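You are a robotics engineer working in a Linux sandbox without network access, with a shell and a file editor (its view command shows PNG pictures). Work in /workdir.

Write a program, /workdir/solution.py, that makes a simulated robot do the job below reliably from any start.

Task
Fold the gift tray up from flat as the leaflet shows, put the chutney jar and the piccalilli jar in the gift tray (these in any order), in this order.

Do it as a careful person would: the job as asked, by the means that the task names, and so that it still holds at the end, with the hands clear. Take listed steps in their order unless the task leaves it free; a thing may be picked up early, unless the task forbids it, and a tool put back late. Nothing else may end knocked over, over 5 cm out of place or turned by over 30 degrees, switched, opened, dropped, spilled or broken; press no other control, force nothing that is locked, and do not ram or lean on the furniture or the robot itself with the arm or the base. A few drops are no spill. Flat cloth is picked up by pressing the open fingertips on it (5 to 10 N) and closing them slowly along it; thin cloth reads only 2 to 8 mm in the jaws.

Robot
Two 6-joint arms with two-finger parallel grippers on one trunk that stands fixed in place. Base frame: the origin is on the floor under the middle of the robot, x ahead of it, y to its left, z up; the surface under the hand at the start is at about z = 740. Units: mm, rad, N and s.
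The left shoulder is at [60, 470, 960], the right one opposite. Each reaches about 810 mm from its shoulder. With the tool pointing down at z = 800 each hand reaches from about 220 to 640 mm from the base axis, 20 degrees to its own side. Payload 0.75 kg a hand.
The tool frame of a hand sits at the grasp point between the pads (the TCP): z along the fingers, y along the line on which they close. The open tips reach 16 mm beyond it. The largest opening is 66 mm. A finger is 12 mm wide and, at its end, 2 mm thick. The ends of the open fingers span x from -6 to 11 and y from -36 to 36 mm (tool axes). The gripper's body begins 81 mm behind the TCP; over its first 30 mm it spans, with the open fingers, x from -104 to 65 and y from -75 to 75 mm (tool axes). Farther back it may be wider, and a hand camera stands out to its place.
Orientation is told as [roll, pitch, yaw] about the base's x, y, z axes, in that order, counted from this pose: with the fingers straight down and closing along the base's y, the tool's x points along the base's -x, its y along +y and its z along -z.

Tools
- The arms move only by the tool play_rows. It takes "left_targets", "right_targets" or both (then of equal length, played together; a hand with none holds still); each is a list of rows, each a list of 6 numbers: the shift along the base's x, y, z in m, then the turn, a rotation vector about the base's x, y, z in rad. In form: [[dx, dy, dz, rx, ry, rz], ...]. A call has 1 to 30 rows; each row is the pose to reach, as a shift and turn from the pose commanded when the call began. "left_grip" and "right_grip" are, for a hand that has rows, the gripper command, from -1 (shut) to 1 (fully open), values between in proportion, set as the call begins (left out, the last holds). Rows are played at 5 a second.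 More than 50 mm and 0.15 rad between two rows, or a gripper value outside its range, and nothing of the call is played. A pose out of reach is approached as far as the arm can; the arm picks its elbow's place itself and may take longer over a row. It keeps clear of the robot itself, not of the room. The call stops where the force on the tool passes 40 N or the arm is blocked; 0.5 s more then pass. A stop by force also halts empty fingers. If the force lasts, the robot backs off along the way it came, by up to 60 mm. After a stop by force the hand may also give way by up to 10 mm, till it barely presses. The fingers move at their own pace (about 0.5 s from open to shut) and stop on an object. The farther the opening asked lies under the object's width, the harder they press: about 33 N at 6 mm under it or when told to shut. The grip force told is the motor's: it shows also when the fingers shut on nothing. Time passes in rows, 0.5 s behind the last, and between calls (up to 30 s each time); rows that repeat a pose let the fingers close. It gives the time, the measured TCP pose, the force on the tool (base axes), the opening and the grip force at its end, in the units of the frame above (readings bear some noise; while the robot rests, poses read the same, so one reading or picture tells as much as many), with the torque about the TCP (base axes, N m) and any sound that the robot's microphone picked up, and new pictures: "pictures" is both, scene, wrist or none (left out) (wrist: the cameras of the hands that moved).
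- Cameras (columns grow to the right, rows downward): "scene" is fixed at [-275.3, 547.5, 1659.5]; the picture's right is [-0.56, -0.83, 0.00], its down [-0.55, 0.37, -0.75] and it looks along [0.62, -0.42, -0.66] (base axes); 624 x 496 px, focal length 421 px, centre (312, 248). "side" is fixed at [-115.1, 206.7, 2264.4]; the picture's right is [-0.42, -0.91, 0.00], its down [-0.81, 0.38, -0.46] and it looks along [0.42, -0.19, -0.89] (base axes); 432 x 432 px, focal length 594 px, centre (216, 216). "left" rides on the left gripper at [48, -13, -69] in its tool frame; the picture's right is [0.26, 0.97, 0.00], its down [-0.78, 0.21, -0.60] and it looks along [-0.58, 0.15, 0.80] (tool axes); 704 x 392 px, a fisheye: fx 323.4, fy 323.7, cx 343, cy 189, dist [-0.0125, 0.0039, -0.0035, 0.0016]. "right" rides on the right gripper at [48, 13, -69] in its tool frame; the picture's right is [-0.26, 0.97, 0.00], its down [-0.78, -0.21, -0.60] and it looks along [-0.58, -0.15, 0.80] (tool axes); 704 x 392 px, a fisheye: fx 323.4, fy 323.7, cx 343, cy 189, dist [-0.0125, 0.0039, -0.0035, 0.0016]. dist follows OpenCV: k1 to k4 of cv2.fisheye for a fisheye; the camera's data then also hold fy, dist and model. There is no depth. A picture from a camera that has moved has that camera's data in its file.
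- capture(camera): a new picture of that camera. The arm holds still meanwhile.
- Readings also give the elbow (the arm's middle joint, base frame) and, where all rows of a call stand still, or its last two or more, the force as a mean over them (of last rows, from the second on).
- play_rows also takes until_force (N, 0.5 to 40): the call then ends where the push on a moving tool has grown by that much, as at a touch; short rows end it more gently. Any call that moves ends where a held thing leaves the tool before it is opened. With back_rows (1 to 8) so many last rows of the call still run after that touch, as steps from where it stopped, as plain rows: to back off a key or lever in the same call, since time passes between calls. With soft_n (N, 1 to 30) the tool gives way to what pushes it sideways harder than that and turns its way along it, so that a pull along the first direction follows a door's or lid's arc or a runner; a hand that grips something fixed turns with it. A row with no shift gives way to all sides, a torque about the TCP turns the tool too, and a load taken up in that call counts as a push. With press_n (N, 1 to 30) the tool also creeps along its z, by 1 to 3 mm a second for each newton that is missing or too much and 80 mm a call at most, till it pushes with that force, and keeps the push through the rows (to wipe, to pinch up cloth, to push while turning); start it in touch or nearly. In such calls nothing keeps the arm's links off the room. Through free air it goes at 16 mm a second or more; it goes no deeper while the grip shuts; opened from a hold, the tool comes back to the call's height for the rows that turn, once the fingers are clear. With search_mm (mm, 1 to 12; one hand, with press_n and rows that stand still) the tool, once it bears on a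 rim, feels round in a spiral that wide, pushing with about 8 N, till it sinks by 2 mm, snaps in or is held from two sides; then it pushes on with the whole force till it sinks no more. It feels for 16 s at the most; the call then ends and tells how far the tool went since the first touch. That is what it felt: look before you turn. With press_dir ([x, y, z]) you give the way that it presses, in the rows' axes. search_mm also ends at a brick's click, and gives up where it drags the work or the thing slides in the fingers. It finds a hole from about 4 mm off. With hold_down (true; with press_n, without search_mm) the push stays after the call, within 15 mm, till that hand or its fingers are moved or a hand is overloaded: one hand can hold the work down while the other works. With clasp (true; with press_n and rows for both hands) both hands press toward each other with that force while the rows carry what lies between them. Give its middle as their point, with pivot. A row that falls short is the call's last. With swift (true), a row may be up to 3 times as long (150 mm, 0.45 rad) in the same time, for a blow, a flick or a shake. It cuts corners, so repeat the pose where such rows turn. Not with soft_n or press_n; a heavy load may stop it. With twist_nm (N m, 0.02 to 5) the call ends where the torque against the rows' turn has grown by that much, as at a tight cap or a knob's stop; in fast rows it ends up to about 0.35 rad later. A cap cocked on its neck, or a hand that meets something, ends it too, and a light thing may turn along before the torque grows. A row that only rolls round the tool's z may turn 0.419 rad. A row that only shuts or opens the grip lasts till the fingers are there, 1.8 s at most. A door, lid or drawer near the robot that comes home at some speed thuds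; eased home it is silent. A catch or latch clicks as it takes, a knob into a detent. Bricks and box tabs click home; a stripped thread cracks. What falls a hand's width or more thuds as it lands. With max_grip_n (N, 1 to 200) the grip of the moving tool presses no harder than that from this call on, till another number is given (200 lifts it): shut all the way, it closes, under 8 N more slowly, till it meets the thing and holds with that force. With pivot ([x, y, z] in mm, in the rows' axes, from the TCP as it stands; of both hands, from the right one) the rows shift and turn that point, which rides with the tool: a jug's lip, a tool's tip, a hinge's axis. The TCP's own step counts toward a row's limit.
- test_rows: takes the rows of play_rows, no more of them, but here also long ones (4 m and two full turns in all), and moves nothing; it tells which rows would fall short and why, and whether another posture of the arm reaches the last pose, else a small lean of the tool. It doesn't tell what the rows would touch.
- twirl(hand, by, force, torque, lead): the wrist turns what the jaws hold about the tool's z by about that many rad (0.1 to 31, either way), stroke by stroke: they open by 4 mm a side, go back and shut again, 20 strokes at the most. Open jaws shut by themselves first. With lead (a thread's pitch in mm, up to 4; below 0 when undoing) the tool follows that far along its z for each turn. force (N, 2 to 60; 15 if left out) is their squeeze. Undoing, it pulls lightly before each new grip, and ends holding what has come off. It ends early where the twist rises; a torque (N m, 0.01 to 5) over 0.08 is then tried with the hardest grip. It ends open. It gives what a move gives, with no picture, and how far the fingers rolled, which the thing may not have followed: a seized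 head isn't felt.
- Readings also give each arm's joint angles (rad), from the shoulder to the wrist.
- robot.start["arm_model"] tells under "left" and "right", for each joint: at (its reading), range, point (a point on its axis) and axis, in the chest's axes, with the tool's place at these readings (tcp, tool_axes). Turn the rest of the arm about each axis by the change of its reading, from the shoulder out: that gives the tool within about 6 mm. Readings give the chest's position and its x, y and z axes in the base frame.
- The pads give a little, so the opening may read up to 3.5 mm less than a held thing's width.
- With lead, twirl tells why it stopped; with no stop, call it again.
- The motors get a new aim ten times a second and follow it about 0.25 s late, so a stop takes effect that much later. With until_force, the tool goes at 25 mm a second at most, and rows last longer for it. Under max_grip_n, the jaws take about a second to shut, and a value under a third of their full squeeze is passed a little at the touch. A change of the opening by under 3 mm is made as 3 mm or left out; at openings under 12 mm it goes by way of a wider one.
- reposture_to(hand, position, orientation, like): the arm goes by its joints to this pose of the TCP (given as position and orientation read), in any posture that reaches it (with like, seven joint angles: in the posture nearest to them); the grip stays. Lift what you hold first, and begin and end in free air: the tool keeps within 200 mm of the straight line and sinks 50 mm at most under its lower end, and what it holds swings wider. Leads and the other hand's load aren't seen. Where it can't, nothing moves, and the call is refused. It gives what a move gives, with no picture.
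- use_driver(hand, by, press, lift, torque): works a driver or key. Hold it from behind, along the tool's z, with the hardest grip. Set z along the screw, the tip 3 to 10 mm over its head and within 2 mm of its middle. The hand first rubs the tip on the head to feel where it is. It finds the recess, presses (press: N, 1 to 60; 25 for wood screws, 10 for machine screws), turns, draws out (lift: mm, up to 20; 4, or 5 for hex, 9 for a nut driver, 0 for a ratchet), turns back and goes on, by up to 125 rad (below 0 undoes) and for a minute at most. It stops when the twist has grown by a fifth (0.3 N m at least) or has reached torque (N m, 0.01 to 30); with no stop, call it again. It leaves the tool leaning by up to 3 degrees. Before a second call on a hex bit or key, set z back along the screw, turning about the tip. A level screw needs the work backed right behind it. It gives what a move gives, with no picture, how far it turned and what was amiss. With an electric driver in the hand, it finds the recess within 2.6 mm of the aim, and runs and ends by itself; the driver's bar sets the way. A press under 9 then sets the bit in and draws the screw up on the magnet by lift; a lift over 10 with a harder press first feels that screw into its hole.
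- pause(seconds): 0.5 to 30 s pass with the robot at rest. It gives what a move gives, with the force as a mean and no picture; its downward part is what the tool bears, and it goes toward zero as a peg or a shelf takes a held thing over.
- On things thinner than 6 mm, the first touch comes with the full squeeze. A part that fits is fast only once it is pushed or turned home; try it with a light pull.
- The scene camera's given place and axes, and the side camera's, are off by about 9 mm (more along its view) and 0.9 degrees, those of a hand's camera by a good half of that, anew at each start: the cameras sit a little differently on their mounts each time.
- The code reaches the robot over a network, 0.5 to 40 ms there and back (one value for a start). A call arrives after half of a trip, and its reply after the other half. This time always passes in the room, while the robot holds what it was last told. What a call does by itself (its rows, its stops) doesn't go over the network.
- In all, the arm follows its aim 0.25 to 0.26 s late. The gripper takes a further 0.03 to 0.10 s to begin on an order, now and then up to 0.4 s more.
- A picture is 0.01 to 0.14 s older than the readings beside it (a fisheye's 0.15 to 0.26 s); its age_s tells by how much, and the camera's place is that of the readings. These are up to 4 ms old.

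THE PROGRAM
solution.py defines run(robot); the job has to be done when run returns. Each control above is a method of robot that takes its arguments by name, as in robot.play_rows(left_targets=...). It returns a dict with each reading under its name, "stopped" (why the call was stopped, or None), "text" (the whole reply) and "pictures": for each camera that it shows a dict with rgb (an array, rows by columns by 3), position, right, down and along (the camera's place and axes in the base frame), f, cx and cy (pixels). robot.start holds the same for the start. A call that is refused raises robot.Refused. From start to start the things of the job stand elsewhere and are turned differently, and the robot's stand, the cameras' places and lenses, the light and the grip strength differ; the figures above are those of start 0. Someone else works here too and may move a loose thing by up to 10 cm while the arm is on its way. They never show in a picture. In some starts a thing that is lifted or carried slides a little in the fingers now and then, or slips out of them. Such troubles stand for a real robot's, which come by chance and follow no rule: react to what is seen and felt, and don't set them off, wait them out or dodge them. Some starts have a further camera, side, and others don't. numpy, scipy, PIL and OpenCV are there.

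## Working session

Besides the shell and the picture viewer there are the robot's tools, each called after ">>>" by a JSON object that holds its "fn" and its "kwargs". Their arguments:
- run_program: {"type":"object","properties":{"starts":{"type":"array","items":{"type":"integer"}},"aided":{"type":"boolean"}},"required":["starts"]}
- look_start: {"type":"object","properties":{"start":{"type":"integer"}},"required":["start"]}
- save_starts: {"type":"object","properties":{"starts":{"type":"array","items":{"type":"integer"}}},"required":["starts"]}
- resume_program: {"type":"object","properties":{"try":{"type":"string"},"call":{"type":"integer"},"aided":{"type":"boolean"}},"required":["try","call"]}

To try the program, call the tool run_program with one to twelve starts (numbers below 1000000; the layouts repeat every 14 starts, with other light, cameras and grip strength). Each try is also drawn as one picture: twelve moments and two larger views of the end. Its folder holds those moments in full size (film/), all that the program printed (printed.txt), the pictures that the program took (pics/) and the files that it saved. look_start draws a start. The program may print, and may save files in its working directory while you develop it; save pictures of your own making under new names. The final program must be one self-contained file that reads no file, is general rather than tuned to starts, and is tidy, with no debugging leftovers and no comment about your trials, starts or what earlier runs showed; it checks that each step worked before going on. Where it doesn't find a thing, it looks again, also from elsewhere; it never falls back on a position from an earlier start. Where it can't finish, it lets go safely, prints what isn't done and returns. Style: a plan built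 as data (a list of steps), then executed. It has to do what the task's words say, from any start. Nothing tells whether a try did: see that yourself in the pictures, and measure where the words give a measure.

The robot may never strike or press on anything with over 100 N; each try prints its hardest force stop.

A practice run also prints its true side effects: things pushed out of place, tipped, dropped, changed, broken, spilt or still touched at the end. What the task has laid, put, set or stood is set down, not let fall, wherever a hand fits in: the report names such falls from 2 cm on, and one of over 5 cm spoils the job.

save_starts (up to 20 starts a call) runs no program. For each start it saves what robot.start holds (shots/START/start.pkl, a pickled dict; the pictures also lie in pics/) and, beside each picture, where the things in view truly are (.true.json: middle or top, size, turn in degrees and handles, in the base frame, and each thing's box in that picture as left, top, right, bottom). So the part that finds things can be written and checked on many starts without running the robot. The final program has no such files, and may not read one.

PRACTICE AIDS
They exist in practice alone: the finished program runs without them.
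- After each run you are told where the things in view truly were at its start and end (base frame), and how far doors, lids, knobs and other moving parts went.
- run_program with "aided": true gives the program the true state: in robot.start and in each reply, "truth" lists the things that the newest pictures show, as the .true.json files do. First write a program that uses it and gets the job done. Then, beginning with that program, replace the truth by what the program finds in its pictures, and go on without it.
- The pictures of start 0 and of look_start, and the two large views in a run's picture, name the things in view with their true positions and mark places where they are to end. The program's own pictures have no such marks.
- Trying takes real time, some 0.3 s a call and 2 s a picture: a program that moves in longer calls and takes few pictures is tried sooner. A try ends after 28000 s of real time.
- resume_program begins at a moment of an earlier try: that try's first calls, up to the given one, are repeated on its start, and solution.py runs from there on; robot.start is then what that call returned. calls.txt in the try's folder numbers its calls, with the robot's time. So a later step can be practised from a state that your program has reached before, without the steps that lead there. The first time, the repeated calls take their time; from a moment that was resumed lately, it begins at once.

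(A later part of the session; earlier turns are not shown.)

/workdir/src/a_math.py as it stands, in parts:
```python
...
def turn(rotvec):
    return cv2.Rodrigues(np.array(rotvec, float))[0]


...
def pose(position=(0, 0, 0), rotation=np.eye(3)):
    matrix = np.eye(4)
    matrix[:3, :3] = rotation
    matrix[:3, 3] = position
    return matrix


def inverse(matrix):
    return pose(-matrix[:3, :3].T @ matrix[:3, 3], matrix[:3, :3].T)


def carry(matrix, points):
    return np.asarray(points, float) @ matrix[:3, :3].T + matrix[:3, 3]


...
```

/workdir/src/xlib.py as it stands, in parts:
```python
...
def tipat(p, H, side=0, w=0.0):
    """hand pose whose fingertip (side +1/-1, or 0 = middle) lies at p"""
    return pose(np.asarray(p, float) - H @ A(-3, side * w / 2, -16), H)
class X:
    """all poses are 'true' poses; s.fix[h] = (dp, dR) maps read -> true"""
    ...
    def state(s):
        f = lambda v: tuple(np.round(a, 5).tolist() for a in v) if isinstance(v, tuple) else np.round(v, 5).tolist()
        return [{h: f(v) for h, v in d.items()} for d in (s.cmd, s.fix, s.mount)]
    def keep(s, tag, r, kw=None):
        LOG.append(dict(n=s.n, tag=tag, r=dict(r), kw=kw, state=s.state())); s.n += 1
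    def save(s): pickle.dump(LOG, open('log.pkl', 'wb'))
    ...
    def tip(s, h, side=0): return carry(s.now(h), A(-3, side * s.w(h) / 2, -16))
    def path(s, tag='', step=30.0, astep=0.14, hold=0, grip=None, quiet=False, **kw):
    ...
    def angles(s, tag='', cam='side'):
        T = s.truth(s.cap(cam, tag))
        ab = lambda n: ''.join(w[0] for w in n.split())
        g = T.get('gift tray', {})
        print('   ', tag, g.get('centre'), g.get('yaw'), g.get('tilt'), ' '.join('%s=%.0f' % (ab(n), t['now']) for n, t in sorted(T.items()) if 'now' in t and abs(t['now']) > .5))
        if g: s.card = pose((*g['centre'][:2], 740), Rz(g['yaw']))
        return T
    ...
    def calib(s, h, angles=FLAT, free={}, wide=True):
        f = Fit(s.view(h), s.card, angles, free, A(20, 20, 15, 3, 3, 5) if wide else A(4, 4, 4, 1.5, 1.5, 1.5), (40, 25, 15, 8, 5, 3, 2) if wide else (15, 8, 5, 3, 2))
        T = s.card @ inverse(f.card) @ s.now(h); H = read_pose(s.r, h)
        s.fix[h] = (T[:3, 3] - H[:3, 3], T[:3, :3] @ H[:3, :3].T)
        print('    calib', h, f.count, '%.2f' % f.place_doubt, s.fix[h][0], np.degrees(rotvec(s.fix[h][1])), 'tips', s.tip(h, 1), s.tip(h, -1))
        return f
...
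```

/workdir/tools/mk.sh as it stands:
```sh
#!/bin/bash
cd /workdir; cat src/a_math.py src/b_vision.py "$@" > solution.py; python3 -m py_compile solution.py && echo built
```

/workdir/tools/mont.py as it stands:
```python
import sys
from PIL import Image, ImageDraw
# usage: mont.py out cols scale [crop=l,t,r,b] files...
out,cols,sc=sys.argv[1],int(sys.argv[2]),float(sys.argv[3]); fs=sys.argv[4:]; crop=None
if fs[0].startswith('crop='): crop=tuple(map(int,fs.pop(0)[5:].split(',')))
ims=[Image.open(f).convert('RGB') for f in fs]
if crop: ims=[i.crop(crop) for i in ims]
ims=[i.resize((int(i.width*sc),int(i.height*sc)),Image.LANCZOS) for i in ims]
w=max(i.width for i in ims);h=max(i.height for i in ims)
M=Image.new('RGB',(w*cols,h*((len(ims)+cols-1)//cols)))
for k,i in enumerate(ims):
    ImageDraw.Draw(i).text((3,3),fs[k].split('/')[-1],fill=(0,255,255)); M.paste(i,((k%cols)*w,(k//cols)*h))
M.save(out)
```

```bash
cd /workdir
cat > exp/e3.py <<'E'
def run(robot):
    x = X(robot)
    try:
        x.path('up', left=pose((360, 150, 930), Rz(-50)), right=pose((380, -200, 930), Rz(50)), hold=2, quiet=True)
        x.angles('start'); x.calib('left'); x.calib('right')
        K = x.card
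        HL, HR = Rx(-40), Rx(35)
        x.path('over', left=K @ tipat((-30, 10, 50), HL), right=K @ tipat((40, -120, 30), HR, -1, 66), hold=2)
        x.calib('left'); x.calib('right')
        x.path('hold', left=[K @ tipat((-30, 10, 30), HL), K @ tipat((-30, 10, -14), HL)], grip={'left': 0}, right=K @ tipat((40, -118, -3), HR, -1, 66), hold=2, step=10)
        def look(tag):
            x.angles(tag); print('        lower tip in card', carry(inverse(K), x.tip('right', -1)))
        x.calib('right', wide=False); look('down')
        x.path('in', right=K @ tipat((40, -98, -3), HR, -1, 66), hold=2, step=5); look('in')
        for z in (5, 12, 20):
            x.path('lift', right=K @ tipat((40, -98, z), HR, -1, 66), hold=1, step=5, pictures='wrist'); look('lift%d' % z)
        for a in (30, 50, 70, 90):
            r = np.radians(a)
            x.path('arc', right=K @ tipat((40, -56 - 42 * np.cos(r), 10 + 42 * np.sin(r)), HR, -1, 66), hold=1, step=5, pictures='wrist'); look('arc%d' % a)
        x.path('back', right=K @ tipat((40, -110, 60), HR, -1, 66), hold=1, step=10, pictures='both'); look('back')
        robot.pause(seconds=10); look('later')
    finally:
        x.save()
E
tools/mk.sh src/xlib.py exp/e3.py
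```

```text
built
```

>>> {"fn": "run_program", "kwargs": {"starts": [11], "aided": true}}

```text
start 11: the program ran to its end; ended at 31 s after 30 calls; force stops 0; side effects: gifttray is still touched; picture: runs/007_start11/film.png
truly, at the start (base frame, mm): gift tray middle [401.0, -32.0, 741.0], turned 16.0 degrees; chutney jar middle [456.0, 213.0, 762.0], turned 161.0 degrees; gift tray inside top [400.0, -28.0, 742.0], turned 16.0 degrees; piccalilli jar middle [236.0, -280.0, 762.0], turned -87.0 degrees; gift tray front wall middle [424.0, -111.0, 741.0], turned to -0.0 degrees (shut 90.0, open 0.0); gift tray left front ear middle [320.0, -139.0, 741.0], turned to -0.0 degrees (shut 90.0, open 0.0); gift tray right front ear middle [527.0, -79.0, 741.0], turned to -0.0 degrees (shut 90.0, open 0.0); gift tray left outer wall middle [294.0, -63.0, 741.0], turned to 0.0 degrees (shut 90.0, open 0.0); gift tray left back ear middle [276.0, 16.0, 741.0], turned to 0.0 degrees (shut 90.0, open 0.0); gift tray left wall top middle [267.0, -71.0, 741.0], turned to -0.0 degrees (shut 90.0, open 0.0); gift tray back wall middle [379.0, 47.0, 741.0], turned to -0.0 degrees (shut 90.0, open 0.0); gift tray left inner wall middle [240.0, -78.0, 741.0], turned to -0.0 degrees (shut 90.0, open 0.0); gift tray right outer wall middle [509.0, -1.0, 741.0], turned to 0.0 degrees (shut 90.0, open 0.0); gift tray right wall top middle [536.0, 7.0, 741.0], turned to -0.0 degrees (shut 90.0, open 0.0); gift tray right inner wall middle [563.0, 15.0, 741.0], turned to -0.0 degrees (shut 90.0, open 0.0); gift tray right back ear middle [483.0, 76.0, 741.0], turned to -0.0 degrees (shut 90.0, open 0.0)
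truly, at the end (base frame, mm): gift tray middle [405.0, -38.0, 741.0], turned 17.0 degrees; chutney jar middle [456.0, 213.0, 762.0], turned 161.0 degrees; gift tray inside top [404.0, -34.0, 742.0], turned 17.0 degrees; piccalilli jar middle [236.0, -280.0, 762.0], turned -87.0 degrees; gift tray back wall middle [382.0, 41.0, 741.0], turned to 0.2 degrees (shut 90.0, open 0.0); gift tray left outer wall middle [298.0, -70.0, 741.0], turned to 0.1 degrees (shut 90.0, open 0.0); gift tray front wall middle [429.0, -116.0, 741.0], turned to 0.0 degrees (shut 90.0, open 0.0); gift tray left back ear middle [279.0, 9.0, 741.0], turned to 0.1 degrees (shut 90.0, open 0.0); gift tray right front ear middle [531.0, -84.0, 741.0], turned to 0.0 degrees (shut 90.0, open 0.0); gift tray left wall top middle [271.0, -78.0, 741.0], turned to -0.0 degrees (shut 90.0, open 0.0); gift tray left front ear middle [325.0, -145.0, 741.0], turned to 0.0 degrees (shut 90.0, open 0.0); gift tray right outer wall middle [513.0, -6.0, 741.0], turned to 0.1 degrees (shut 90.0, open 0.0); gift tray left inner wall middle [244.0, -86.0, 741.0], turned to -0.0 degrees (shut 90.0, open 0.0); gift tray right back ear middle [486.0, 70.0, 741.0], turned to 0.2 degrees (shut 90.0, open 0.0); gift tray right wall top middle [540.0, 2.0, 741.0], turned to 0.0 degrees (shut 90.0, open 0.0); gift tray right inner wall middle [566.0, 10.0, 741.0], turned to -0.0 degrees (shut 90.0, open 0.0)
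truly, parts that move: gift tray front wall turns from 90 (shut) to 0 (open) degrees: -0 at the start, -0 to 0.1 on the way, 0 at the end; gift tray left front ear turns from 90 (shut) to 0 (open) degrees: -0 at the start, -0 to -0 on the way, 0 at the end; gift tray right front ear turns from 90 (shut) to 0 (open) degrees: -0 at the start, -0 to -0 on the way, 0 at the end; gift tray left outer wall turns from 90 (shut) to 0 (open) degrees: 0 at the start, 0 to 0.1 on the way, 0.1 at the end; gift tray left back ear turns from 90 (shut) to 0 (open) degrees: 0 at the start, 0 to 0.1 on the way, 0.1 at the end; gift tray left wall top turns from 90 (shut) to 0 (open) degrees: -0 at the start, -0 to -0 on the way, -0 at the end; gift tray back wall turns from 90 (shut) to 0 (open) degrees: -0 at the start, -0 to 0.2 on the way, 0.2 at the end; gift tray left inner wall turns from 90 (shut) to 0 (open) degrees: -0 at the start, -0 to -0 on the way, -0 at the end
20 0.52 [-0.1  4.6  0.8] [0.5 1.5 4.8] tips [379.  180.4 920.5] [332.2 134.  922.4]
    calib right 127 0.43 [-0.2 -0.   1. ] [-1.4 -1.7  2.9] tips [ 354.  -183.5  919.3] [ 406.3 -223.5  921.1]
5 over | l tip[366.  -27.  790.8] e[-3.4  3.6  0.8] F[-2.   3.1  2. ] w65.9 | r tip[ 459.1 -111.5  789.7] e[-5.9 -1.2  0.7] F[-5.7 -1.9  1.6] w65.9
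    calib left 104 0.26 [ 2.4  3.7 -0.3] [-0.6  4.1  3.6] tips [360.3  -4.2 768.5] [375.2 -52.2 811.2]
    calib right 75 0.78 [-6.2  2.5 -3.5] [-1.4 -2.   3.4] tips [445.7 -83.1 804. ] [ 460.6 -135.   766.3]
8 hold | l tip[370.1 -31.7 741.5] e[ 0.4 -0.7 15.2] F[-4.7  8.1 15.9] w0.0 | r tip[ 458.1 -109.3  760.9] e[-6.3 -1.   4.8] F[-11.9  -7.5  11.3] w65.7
    calib right 71 0.78 [-10.    7.2  -3.4] [-1.3 -1.9  3.1] tips [447.7 -78.6 780.1] [ 460.8 -130.6  742. ]
    down [404.0, -36.0, 741.0] 16.0 0 
        lower tip in card [  30.3 -111.2    2. ]
11 in | r tip[ 460.3 -100.9  761.1] e[  1.2 -11.9   5. ] F[-10.5 -11.1  12.1] w65.8
    in [404.0, -37.0, 741.0] 16.0 0 
        lower tip in card [  36.3 -109.3    2. ]
13 lift | r tip[ 460.5 -100.4  761.1] e[  1.4 -11.4  -3. ] F[-5.  -5.8  6.9] w65.9
    lift5 [405.0, -37.0, 741.0] 16.0 0 
        lower tip in card [  36.8 -109.     2. ]
15 lift | r tip[459.5 -99.6 760.8] e[  0.4 -10.4 -10.1] F[-1.3 -4.2  0.9] w65.9
    lift12 [405.0, -37.0, 741.0] 16.0 0 
        lower tip in card [  36.5 -108.1    2. ]
17 lift | r tip[452.3 -94.1 763.5] e[ -6.5  -4.8 -15.4] F[ 2.   0.8 -3.8] w65.9
    lift20 [405.0, -37.0, 741.0] 17.0 0 
        lower tip in card [  31.3 -101.     4.9]
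19 arc | r tip[451.6 -89.8 774. ] e[ -5.6  -5.9 -16. ] F[ 1.   0.9 -3.6] w65.9
    arc30 [405.0, -37.0, 741.0] 17.0 0 
        lower tip in card [ 31.6 -96.6  15.3]
21 arc | r tip[449.3 -81.6 784.9] e[ -5.3  -6.7 -16.2] F[ 1.4  0.3 -4.1] w65.9
    arc50 [405.0, -37.0, 741.0] 17.0 0 
        lower tip in card [ 31.6 -88.2  26.3]
23 arc | r tip[445.9 -68.9 791.4] e[ -5.2  -6.2 -17.1] F[ 0.3 -0.3 -4.1] w65.9
    arc70 [405.0, -37.0, 741.0] 17.0 0 
        lower tip in card [ 31.9 -75.   32.7]
25 arc | r tip[440.2 -54.3 797.3] e[ -7.   -5.4 -13.6] F[ 0.6  0.2 -2.2] w65.9
    arc90 [405.0, -37.0, 741.0] 17.0 0 
        lower tip in card [ 30.6 -59.4  38.7]
27 back | r tip[ 459.4 -102.6  806.4] e[ -2.8  -1.8 -12.6] F[ 6.8  3.8 -2.5] w65.9
    back [405.0, -37.0, 741.0] 17.0 0 
        lower tip in card [  35.9 -111.    47.6]
    later [405.0, -38.0, 741.0] 17.0 0 
        lower tip in card [  35.9 -111.    47.6]
```

```bash
cd /workdir/runs/007_start11/pics; ls *right.png | tr '\n' ' '; python3 /workdir/tools/mont.py /workdir/view/a.png 3 3 crop=140,90,340,250 $(ls 0*_right.png | sed -n 3,8p); python3 /workdir/tools/mont.py /workdir/view/b.png 2 1 $(ls 0*_right.png | sed -n 4p) $(ls 0*_scene.png | tail -1)
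```

```text
000_right.png 004_right.png 008_right.png 010_right.png 014_right.png 017_right.png 019_right.png 021_right.png 023_right.png 026_right.png 028_right.png 030_right.png 
```

View /workdir/view/a.png

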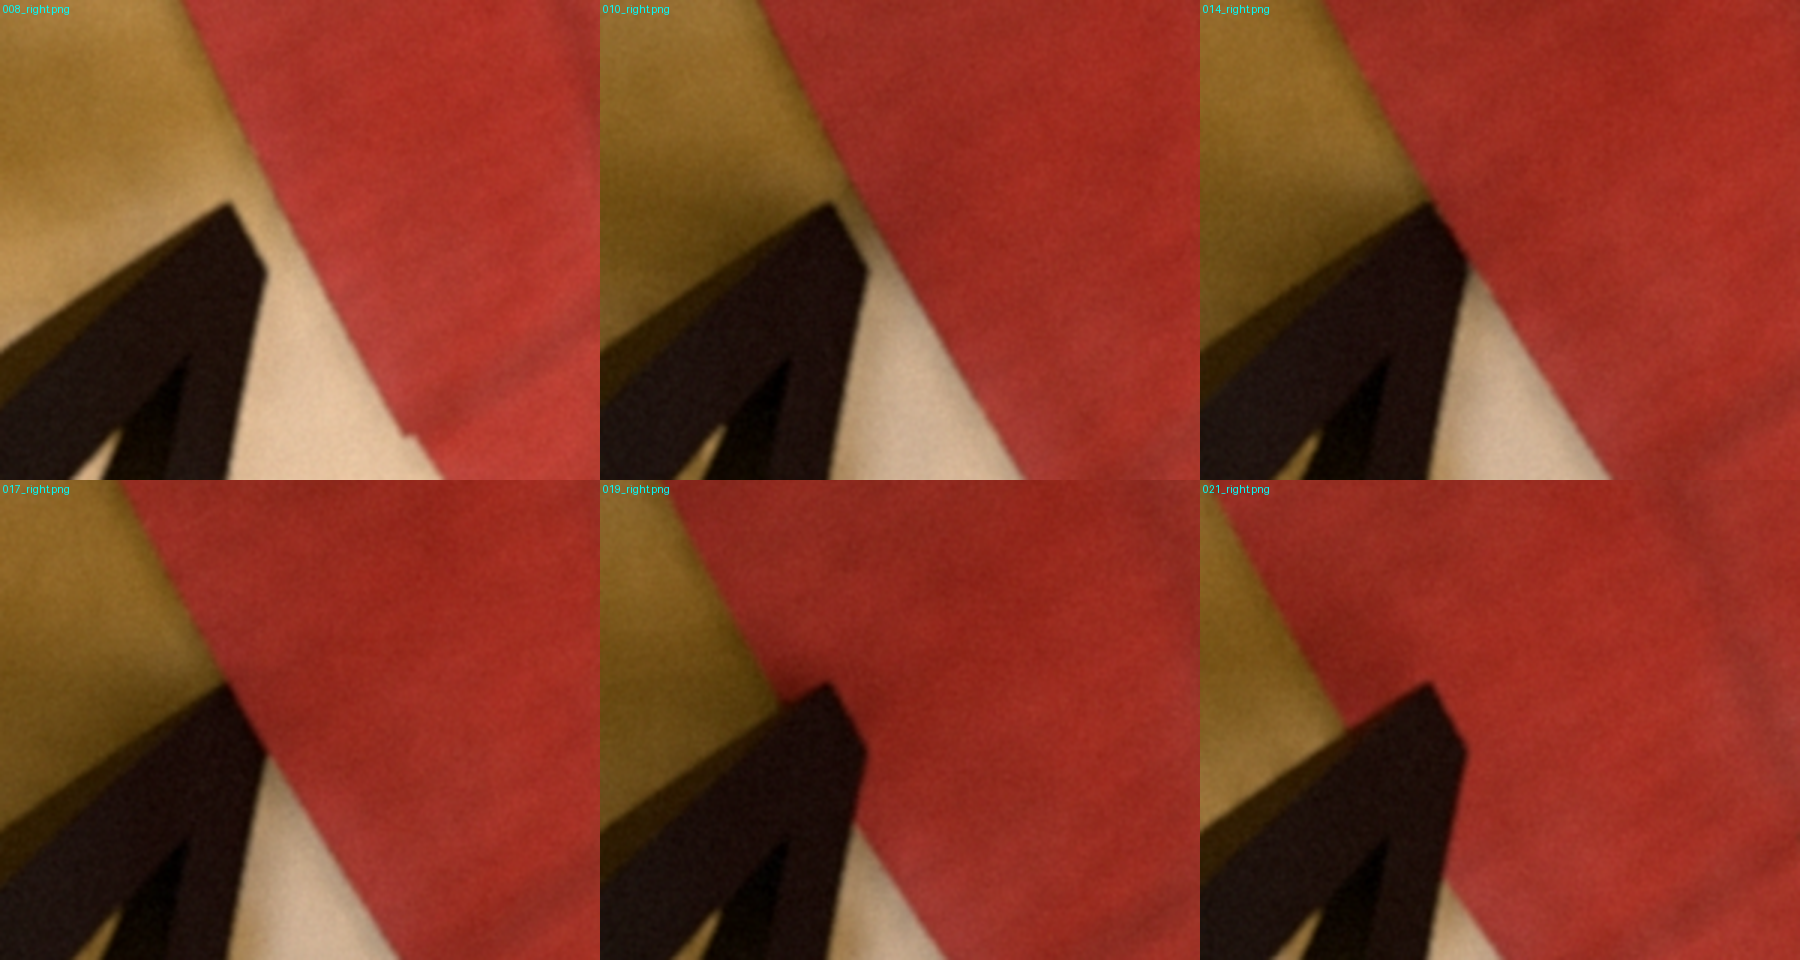

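```bash
cd /workdir; cat > exp/e3.py <<'E'
def run(robot):
    x = X(robot)
    try:
        x.path('up', left=pose((360, 150, 930), Rz(-50)), right=pose((380, -200, 930), Rz(50)), hold=2, quiet=True)
        x.angles('start'); x.calib('left'); x.calib('right')
        K = x.card
        HL = Rx(-40)
        x.path('over', left=K @ tipat((-30, 20, 50), HL), right=K @ tipat((30, -120, 30), Rx(20), -1, 66), hold=2, quiet=True)
        x.calib('left')
        x.path('hold', left=[K @ tipat((-30, 20, 30), HL), K @ tipat((-30, 20, -20), HL)], grip={'left': 0}, hold=2, step=10, quiet=True)
        for th, push in ((15, 20), (15, 30), (35, 25), (55, 25), (62, 25), (8, 25)):
            HR = Rx(th); print('== tilt', th, 'push', push)
            x.angles(); K = x.card
            T = lambda y, z: K @ tipat((30, y, z), HR, -1, 66)
            x.path('over', right=[T(-120, 45), T(-116, 12)], hold=2, quiet=True); x.calib('right')
            x.path('down', right=T(-114, 0), hold=1, step=5, quiet=True)
            x.path('in', right=T(-108 + push, 0), hold=1, step=5, pictures='wrist'); x.angles('in')
            x.path('lift', right=T(-108 + push, 24), hold=1, step=3, pictures='wrist'); t = x.angles('lift')
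            if t['front wall']['now'] > 4: break
        else: return
        for a in (30, 50, 70, 90):
            r = np.radians(a)
            x.path('arc', right=T(-56 - 35 * np.cos(r) + 5, 18 + 40 * np.sin(r)), hold=1, step=5, pictures='wrist'); x.angles('arc%d' % a)
        x.path('back', right=T(-110, 65), hold=1, step=10, pictures='both'); x.angles('back')
        robot.pause(seconds=10); x.angles('later')
    finally:
        x.save()
E
tools/mk.sh src/xlib.py exp/e3.py
```

```text
built
```

>>> {"fn": "run_program", "kwargs": {"starts": [11], "aided": true}}

```text
start 11: the program ran to its end; ended at 57 s after 51 calls; force stops 0; side effects: gifttray is still touched; picture: runs/008_start11/film.png
truly, at the start (base frame, mm): gift tray middle [401.0, -32.0, 741.0], turned 16.0 degrees; chutney jar middle [456.0, 213.0, 762.0], turned 161.0 degrees; gift tray inside top [400.0, -28.0, 742.0], turned 16.0 degrees; piccalilli jar middle [236.0, -280.0, 762.0], turned -87.0 degrees; gift tray front wall middle [424.0, -111.0, 741.0], turned to -0.0 degrees (shut 90.0, open 0.0); gift tray left front ear middle [320.0, -139.0, 741.0], turned to -0.0 degrees (shut 90.0, open 0.0); gift tray right front ear middle [527.0, -79.0, 741.0], turned to -0.0 degrees (shut 90.0, open 0.0); gift tray left outer wall middle [294.0, -63.0, 741.0], turned to 0.0 degrees (shut 90.0, open 0.0); gift tray left back ear middle [276.0, 16.0, 741.0], turned to 0.0 degrees (shut 90.0, open 0.0); gift tray left wall top middle [267.0, -71.0, 741.0], turned to -0.0 degrees (shut 90.0, open 0.0); gift tray back wall middle [379.0, 47.0, 741.0], turned to -0.0 degrees (shut 90.0, open 0.0); gift tray left inner wall middle [240.0, -78.0, 741.0], turned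 to -0.0 degrees (shut 90.0, open 0.0); gift tray right outer wall middle [509.0, -1.0, 741.0], turned to 0.0 degrees (shut 90.0, open 0.0); gift tray right wall top middle [536.0, 7.0, 741.0], turned to -0.0 degrees (shut 90.0, open 0.0); gift tray right inner wall middle [563.0, 15.0, 741.0], turned to -0.0 degrees (shut 90.0, open 0.0); gift tray right back ear middle [483.0, 76.0, 741.0], turned to -0.0 degrees (shut 90.0, open 0.0)
truly, at the end (base frame, mm): gift tray middle [409.0, -40.0, 741.0], turned 18.0 degrees; chutney jar middle [456.0, 213.0, 762.0], turned 161.0 degrees; gift tray inside top [408.0, -37.0, 742.0], turned 18.0 degrees; piccalilli jar middle [236.0, -280.0, 762.0], turned -87.0 degrees; gift tray back wall middle [384.0, 38.0, 741.0], turned to 0.2 degrees (shut 90.0, open 0.0); gift tray front wall middle [433.0, -114.0, 757.0], turned to 36.9 degrees (shut 90.0, open 0.0); gift tray left outer wall middle [303.0, -75.0, 741.0], turned to 0.0 degrees (shut 90.0, open 0.0); gift tray left back ear middle [282.0, 2.0, 741.0], turned to 0.0 degrees (shut 90.0, open 0.0); gift tray right front ear middle [535.0, -79.0, 756.0], turned to 0.0 degrees (shut 90.0, open 0.0); gift tray left wall top middle [276.0, -84.0, 741.0], turned to -0.0 degrees (shut 90.0, open 0.0); gift tray left front ear middle [330.0, -146.0, 756.0], turned to 0.0 degrees (shut 90.0, open 0.0); gift tray right back ear middle [487.0, 70.0, 741.0], turned to 0.3 degrees (shut 90.0, open 0.0); gift tray right outer wall middle [516.0, -6.0, 741.0], turned to 0.3 degrees (shut 90.0, open 0.0); gift tray left inner wall middle [249.0, -93.0, 741.0], turned to -0.0 degrees (shut 90.0, open 0.0); gift tray right wall top middle [542.0, 3.0, 741.0], turned to -0.0 degrees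 (shut 90.0, open 0.0); gift tray right inner wall middle [569.0, 12.0, 741.0], turned to -0.0 degrees (shut 90.0, open 0.0)
truly, parts that move: gift tray front wall turns from 90 (shut) to 0 (open) degrees: -0 at the start, -0 to 77.5 on the way, 36.9 at the end; gift tray left front ear turns from 90 (shut) to 0 (open) degrees: -0 at the start, -0 to -0 on the way, 0 at the end; gift tray right front ear turns from 90 (shut) to 0 (open) degrees: -0 at the start, -0 to -0 on the way, 0 at the end; gift tray left outer wall turns from 90 (shut) to 0 (open) degrees: 0 at the start, 0 to 0 on the way, 0 at the end; gift tray left back ear turns from 90 (shut) to 0 (open) degrees: 0 at the start, 0 to 0 on the way, 0 at the end; gift tray left wall top turns from 90 (shut) to 0 (open) degrees: -0 at the start, -0 to -0 on the way, -0 at the end; gift tray back wall turns from 90 (shut) to 0 (open) degrees: -0 at the start, -0 to 0.2 on the way, 0.2 at the end; gift tray left inner wall turns from 90 (shut) to 0 (open) degrees: -0 at the start, -0 to -0 on the way, -0 at the end
  calib right 127 0.43 [-0.4  0.   1. ] [-1.4 -1.7  2.8] tips [ 354.8 -184.8  919.7] [ 407.  -224.9  921.3]
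    calib left 97 0.27 [ 2.4  3.5 -0.2] [-0.6  4.2  3.5] tips [358.5   3.  771.7] [373.2 -44.5 815. ]
== tilt 15 push 20
     [407.0, -40.0, 741.0] 17.0 0 
    calib right 62 0.85 [-2.8  3.3 -1.1] [-1.6 -1.6  3.7] tips [445.3 -82.8 766.8] [ 464.1 -143.7  750.2]
12 in | r tip[ 461.2 -103.4  749.7] e[  9.  -18.5   1.1] F[-5.  -9.1  5.4] w65.9
    in [407.0, -40.0, 741.0] 17.0 0 
14 lift | r tip[444.5 -90.9 754.6] e[ -7.3  -5.6 -18. ] F[ 0.4  0.2 -3.9] w65.9
    lift [407.0, -41.0, 741.0] 17.0 0 
== tilt 15 push 30
     [407.0, -41.0, 741.0] 17.0 0 
    calib right 58 1.16 [-3.7  2.7 -1.3] [-1.6 -1.8  3.6] tips [452.3 -85.3 772.9] [ 470.4 -146.3  755.7]
20 in | r tip[ 463.  -101.9  749.6] e[ 13.7 -25.7   1.1] F[ -7.4 -13.5   6.6] w65.9
    in [409.0, -40.0, 741.0] 18.0 0 
22 lift | r tip[441.2 -81.3 756. ] e[ -7.7  -4.7 -16.6] F[ 3.8  3.2 -3.6] w65.9
    lift [409.0, -40.0, 741.0] 18.0 0 fw=1
== tilt 35 push 25
     [409.0, -40.0, 741.0] 18.0 0 fw=1
    calib right 75 0.80 [-5.4  3.  -3.4] [-1.4 -1.7  3.5] tips [454.7 -91.4 792.6] [ 470.7 -142.7  754.4]
28 in | r tip[ 468.5 -106.2  761.1] e[ 13.2 -22.5   2.2] F[ -4.1 -10.4   5.7] w65.9
    in [409.0, -40.0, 741.0] 18.0 0 fw=1
30 lift | r tip[447.  -87.8 767.2] e[ -7.6  -3.7 -15.8] F[ 0.8  0.8 -3.8] w65.9
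    lift [409.0, -40.0, 741.0] 18.0 0 
== tilt 55 push 25
     [409.0, -40.0, 741.0] 18.0 0 
    calib right 91 0.73 [-8.1  4.1 -4.2] [-1.3 -1.7  3.4] tips [ 457.9 -107.   807.7] [ 468.3 -143.3  753.7]
36 in | r tip[ 471.3 -114.9  770.1] e[ 13.4 -23.6   2.9] F[-4.3 -9.9  8.1] w65.7
    in [409.0, -40.0, 741.0] 18.0 0 
38 lift | r tip[ 470.8 -113.5  775.7] e[ 12.9 -22.1 -15.3] F[ 8.9 -2.7 -5.4] w65.9
    lift [409.0, -40.0, 741.0] 18.0 0 fw=6
40 arc | r tip[ 469.4 -110.2  789.4] e[ 12.1 -20.4 -15.6] F[ 8.9 -1.4 -5.1] w65.9
    arc30 [409.0, -40.0, 741.0] 18.0 0 fw=22
42 arc | r tip[ 467.2 -103.1  802. ] e[ 12.4 -20.8 -13.7] F[ 6.1 -2.6 -2.9] w65.9
    arc50 [409.0, -40.0, 741.0] 18.0 0 fw=38
44 arc | r tip[464.3 -95.  810.8] e[ 12.7 -22.6 -11.8] F[ 4.6 -4.6 -0.8] w65.9
    arc70 [409.0, -40.0, 741.0] 18.0 0 fw=52
46 arc | r tip[458.1 -75.7 821.2] e[ 10.2 -14.8  -4. ] F[ 2.3 -3.1  4.7] w65.5
    arc90 [409.0, -40.0, 741.0] 18.0 0 fw=78
48 back | r tip[ 462.6 -117.   820.3] e[ -3.    0.2 -11.9] F[ 6.1  2.5 -4.2] w65.9
    back [409.0, -40.0, 741.0] 18.0 0 fw=37
    later [409.0, -40.0, 741.0] 18.0 0 fw=37
```

```bash
cd /workdir
cat > tools/st.py <<'E'
import pickle,sys,glob
d=glob.glob('/workdir/runs/%03d_*'%int(sys.argv[1]))[0]
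L=pickle.load(open(d+'/log.pkl','rb')); l=[l for l in L if l['n']==int(sys.argv[2])][0]
open('/workdir/exp/state.py','w').write('STATE = %r\nCALL = %d\n'%(l['state'],l['n'])); print(d,l['tag'],[c for c in open(d+'/calls.txt') if c.startswith(sys.argv[2]+' ')],l['r'].get('time'))
E
sed -i "s/        s.n = 0$/        s.n = globals().get('CALL', 0) if state else 0/" src/xlib.py
python3 tools/st.py 8 48
cat > exp/e4.py <<'E'
def run(robot):
    x = X(robot, STATE)
    try:
        x.angles(); K = x.card
        T = lambda y, z, th=50: K @ tipat((40, y, z), Rx(th), -1, 66)
        x.path('out', right=[T(-125, 60), T(-125, 12)], hold=1, quiet=True); x.angles('out')
        for (y, z), dwell in (((-56, 40), 0), ((-56, 40), 10), ((-40, 38), 0), ((-28, 30), 0), ((-28, 30), 10), ((-22, 20), 0), ((-18, 10), 0), ((-18, -5), 0)):
            x.path('push', right=[T(-95, 26), T(-65, 42), T(y, 42), T(y, z)], hold=1, step=12, quiet=True); x.angles('pushed')
            if dwell:
                x.keep('pause', robot.pause(seconds=dwell)); x.angles('dwelt')
            x.path('back', right=[T(y - 10, 45), T(-70, 45), T(-110, 25)], hold=1, step=12, quiet=True); x.angles('back')
        x.keep('pause', robot.pause(seconds=20)); x.angles('later')
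    finally:
        x.save()
E
tools/mk.sh src/xlib.py exp/state.py exp/e4.py
```

```text
/workdir/runs/008_start11 back ['48 46.1 s play_rows\n'] 46.1
built
```

>>> {"fn": "resume_program", "kwargs": {"try": "runs/008_start11", "call": 48, "aided": true}}

```text
start 11: the program ran to its end; ended at 132 s after 41 calls; force stops 0; side effects: gifttray is still touched; picture: runs/009_start11/film.png
truly, at the start (base frame, mm): gift tray middle [401.0, -32.0, 741.0], turned 16.0 degrees; chutney jar middle [456.0, 213.0, 762.0], turned 161.0 degrees; gift tray inside top [400.0, -28.0, 742.0], turned 16.0 degrees; piccalilli jar middle [236.0, -280.0, 762.0], turned -87.0 degrees; gift tray front wall middle [424.0, -111.0, 741.0], turned to -0.0 degrees (shut 90.0, open 0.0); gift tray left front ear middle [320.0, -139.0, 741.0], turned to -0.0 degrees (shut 90.0, open 0.0); gift tray right front ear middle [527.0, -79.0, 741.0], turned to -0.0 degrees (shut 90.0, open 0.0); gift tray left outer wall middle [294.0, -63.0, 741.0], turned to 0.0 degrees (shut 90.0, open 0.0); gift tray left back ear middle [276.0, 16.0, 741.0], turned to 0.0 degrees (shut 90.0, open 0.0); gift tray left wall top middle [267.0, -71.0, 741.0], turned to -0.0 degrees (shut 90.0, open 0.0); gift tray back wall middle [379.0, 47.0, 741.0], turned to -0.0 degrees (shut 90.0, open 0.0); gift tray left inner wall middle [240.0, -78.0, 741.0], turned to -0.0 degrees (shut 90.0, open 0.0); gift tray right outer wall middle [509.0, -1.0, 741.0], turned to 0.0 degrees (shut 90.0, open 0.0); gift tray right wall top middle [536.0, 7.0, 741.0], turned to -0.0 degrees (shut 90.0, open 0.0); gift tray right inner wall middle [563.0, 15.0, 741.0], turned to -0.0 degrees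 (shut 90.0, open 0.0); gift tray right back ear middle [483.0, 76.0, 741.0], turned to -0.0 degrees (shut 90.0, open 0.0)
truly, at the end (base frame, mm): gift tray middle [411.0, -40.0, 741.0], turned 19.0 degrees; chutney jar middle [456.0, 213.0, 762.0], turned 161.0 degrees; gift tray inside top [409.0, -36.0, 742.0], turned 19.0 degrees; piccalilli jar middle [236.0, -280.0, 762.0], turned -87.0 degrees; gift tray back wall middle [384.0, 38.0, 741.0], turned to 0.2 degrees (shut 90.0, open 0.0); gift tray front wall middle [429.0, -93.0, 767.0], turned to 90.0 degrees (shut 90.0, open 0.0); gift tray right front ear middle [531.0, -73.0, 765.0], turned to -36.0 degrees (shut 90.0, open 0.0); gift tray left outer wall middle [305.0, -76.0, 741.0], turned to 0.2 degrees (shut 90.0, open 0.0); gift tray left back ear middle [283.0, 1.0, 741.0], turned to 0.1 degrees (shut 90.0, open 0.0); gift tray left wall top middle [278.0, -85.0, 741.0], turned to 0.1 degrees (shut 90.0, open 0.0); gift tray left front ear middle [336.0, -140.0, 765.0], turned to -36.0 degrees (shut 90.0, open 0.0); gift tray right outer wall middle [517.0, -4.0, 741.0], turned to 0.1 degrees (shut 90.0, open 0.0); gift tray right back ear middle [487.0, 71.0, 741.0], turned to 0.3 degrees (shut 90.0, open 0.0); gift tray left inner wall middle [252.0, -94.0, 741.0], turned to 0.0 degrees (shut 90.0, open 0.0); gift tray right wall top middle [543.0, 6.0, 741.0], turned to -0.0 degrees (shut 90.0, open 0.0); gift tray right inner wall middle [570.0, 15.0, 741.0], turned to -0.0 degrees (shut 90.0, open 0.0)
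truly, parts that move: gift tray front wall turns from 90 (shut) to 0 (open) degrees: -0 at the start, -0 to 164.2 on the way, 90 at the end; gift tray left front ear turns from 90 (shut) to 0 (open) degrees: -0 at the start, -73.7 to -0 on the way, -36 at the end; gift tray right front ear turns from 90 (shut) to 0 (open) degrees: -0 at the start, -73.7 to -0 on the way, -36 at the end; gift tray left outer wall turns from 90 (shut) to 0 (open) degrees: 0 at the start, 0 to 0.2 on the way, 0.2 at the end; gift tray left back ear turns from 90 (shut) to 0 (open) degrees: 0 at the start, 0 to 0.1 on the way, 0.1 at the end; gift tray left wall top turns from 90 (shut) to 0 (open) degrees: -0 at the start, -0 to 0.1 on the way, 0.1 at the end; gift tray back wall turns from 90 (shut) to 0 (open) degrees: -0 at the start, -0 to 0.2 on the way, 0.2 at the end; gift tray left inner wall turns from 90 (shut) to 0 (open) degrees: -0 at the start, -0 to 0.1 on the way, 0 at the end
     [409.0, -40.0, 741.0] 18.0 0 fw=37
    out [409.0, -40.0, 741.0] 18.0 0 fw=37
    pushed [409.0, -40.0, 741.0] 18.0 0 fw=62
    back [409.0, -40.0, 741.0] 18.0 0 fw=37
    pushed [409.0, -40.0, 741.0] 18.0 0 fw=63
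    dwelt [409.0, -40.0, 741.0] 18.0 0 fw=71
    back [409.0, -40.0, 741.0] 18.0 0 fw=37
    pushed [409.0, -40.0, 741.0] 18.0 0 fw=95
    back [409.0, -41.0, 741.0] 18.0 0 fw=47
    pushed [409.0, -41.0, 741.0] 18.0 0 fw=126
    back [409.0, -41.0, 741.0] 18.0 0 fw=64
    pushed [410.0, -41.0, 741.0] 18.0 0 fw=129
    dwelt [410.0, -41.0, 741.0] 18.0 0 fw=131
    back [410.0, -41.0, 741.0] 18.0 0 fw=77
    pushed [410.0, -41.0, 741.0] 18.0 0 fw=144 lfe=-10 rfe=-10
    back [410.0, -41.0, 741.0] 18.0 0 fw=81 lfe=-1 rfe=-1
    pushed [410.0, -41.0, 741.0] 18.0 0 fw=151 lfe=-27 rfe=-27
    back [410.0, -41.0, 741.0] 18.0 0 fw=85 lfe=-16 rfe=-16
    pushed [411.0, -40.0, 741.0] 19.0 0 fw=164 lfe=-74 rfe=-74
    back [411.0, -40.0, 741.0] 19.0 0 fw=90 lfe=-36 rfe=-36
    later [411.0, -40.0, 741.0] 19.0 0 fw=90 lfe=-36 rfe=-36
```

```bash
cd /workdir
cd runs/008_start11/pics; python3 /workdir/tools/mont.py /workdir/view/a.png 4 2.2 crop=130,90,330,250 $(ls 0*_right.png | tail -11 | head -8)
```

```text
(no output)
```

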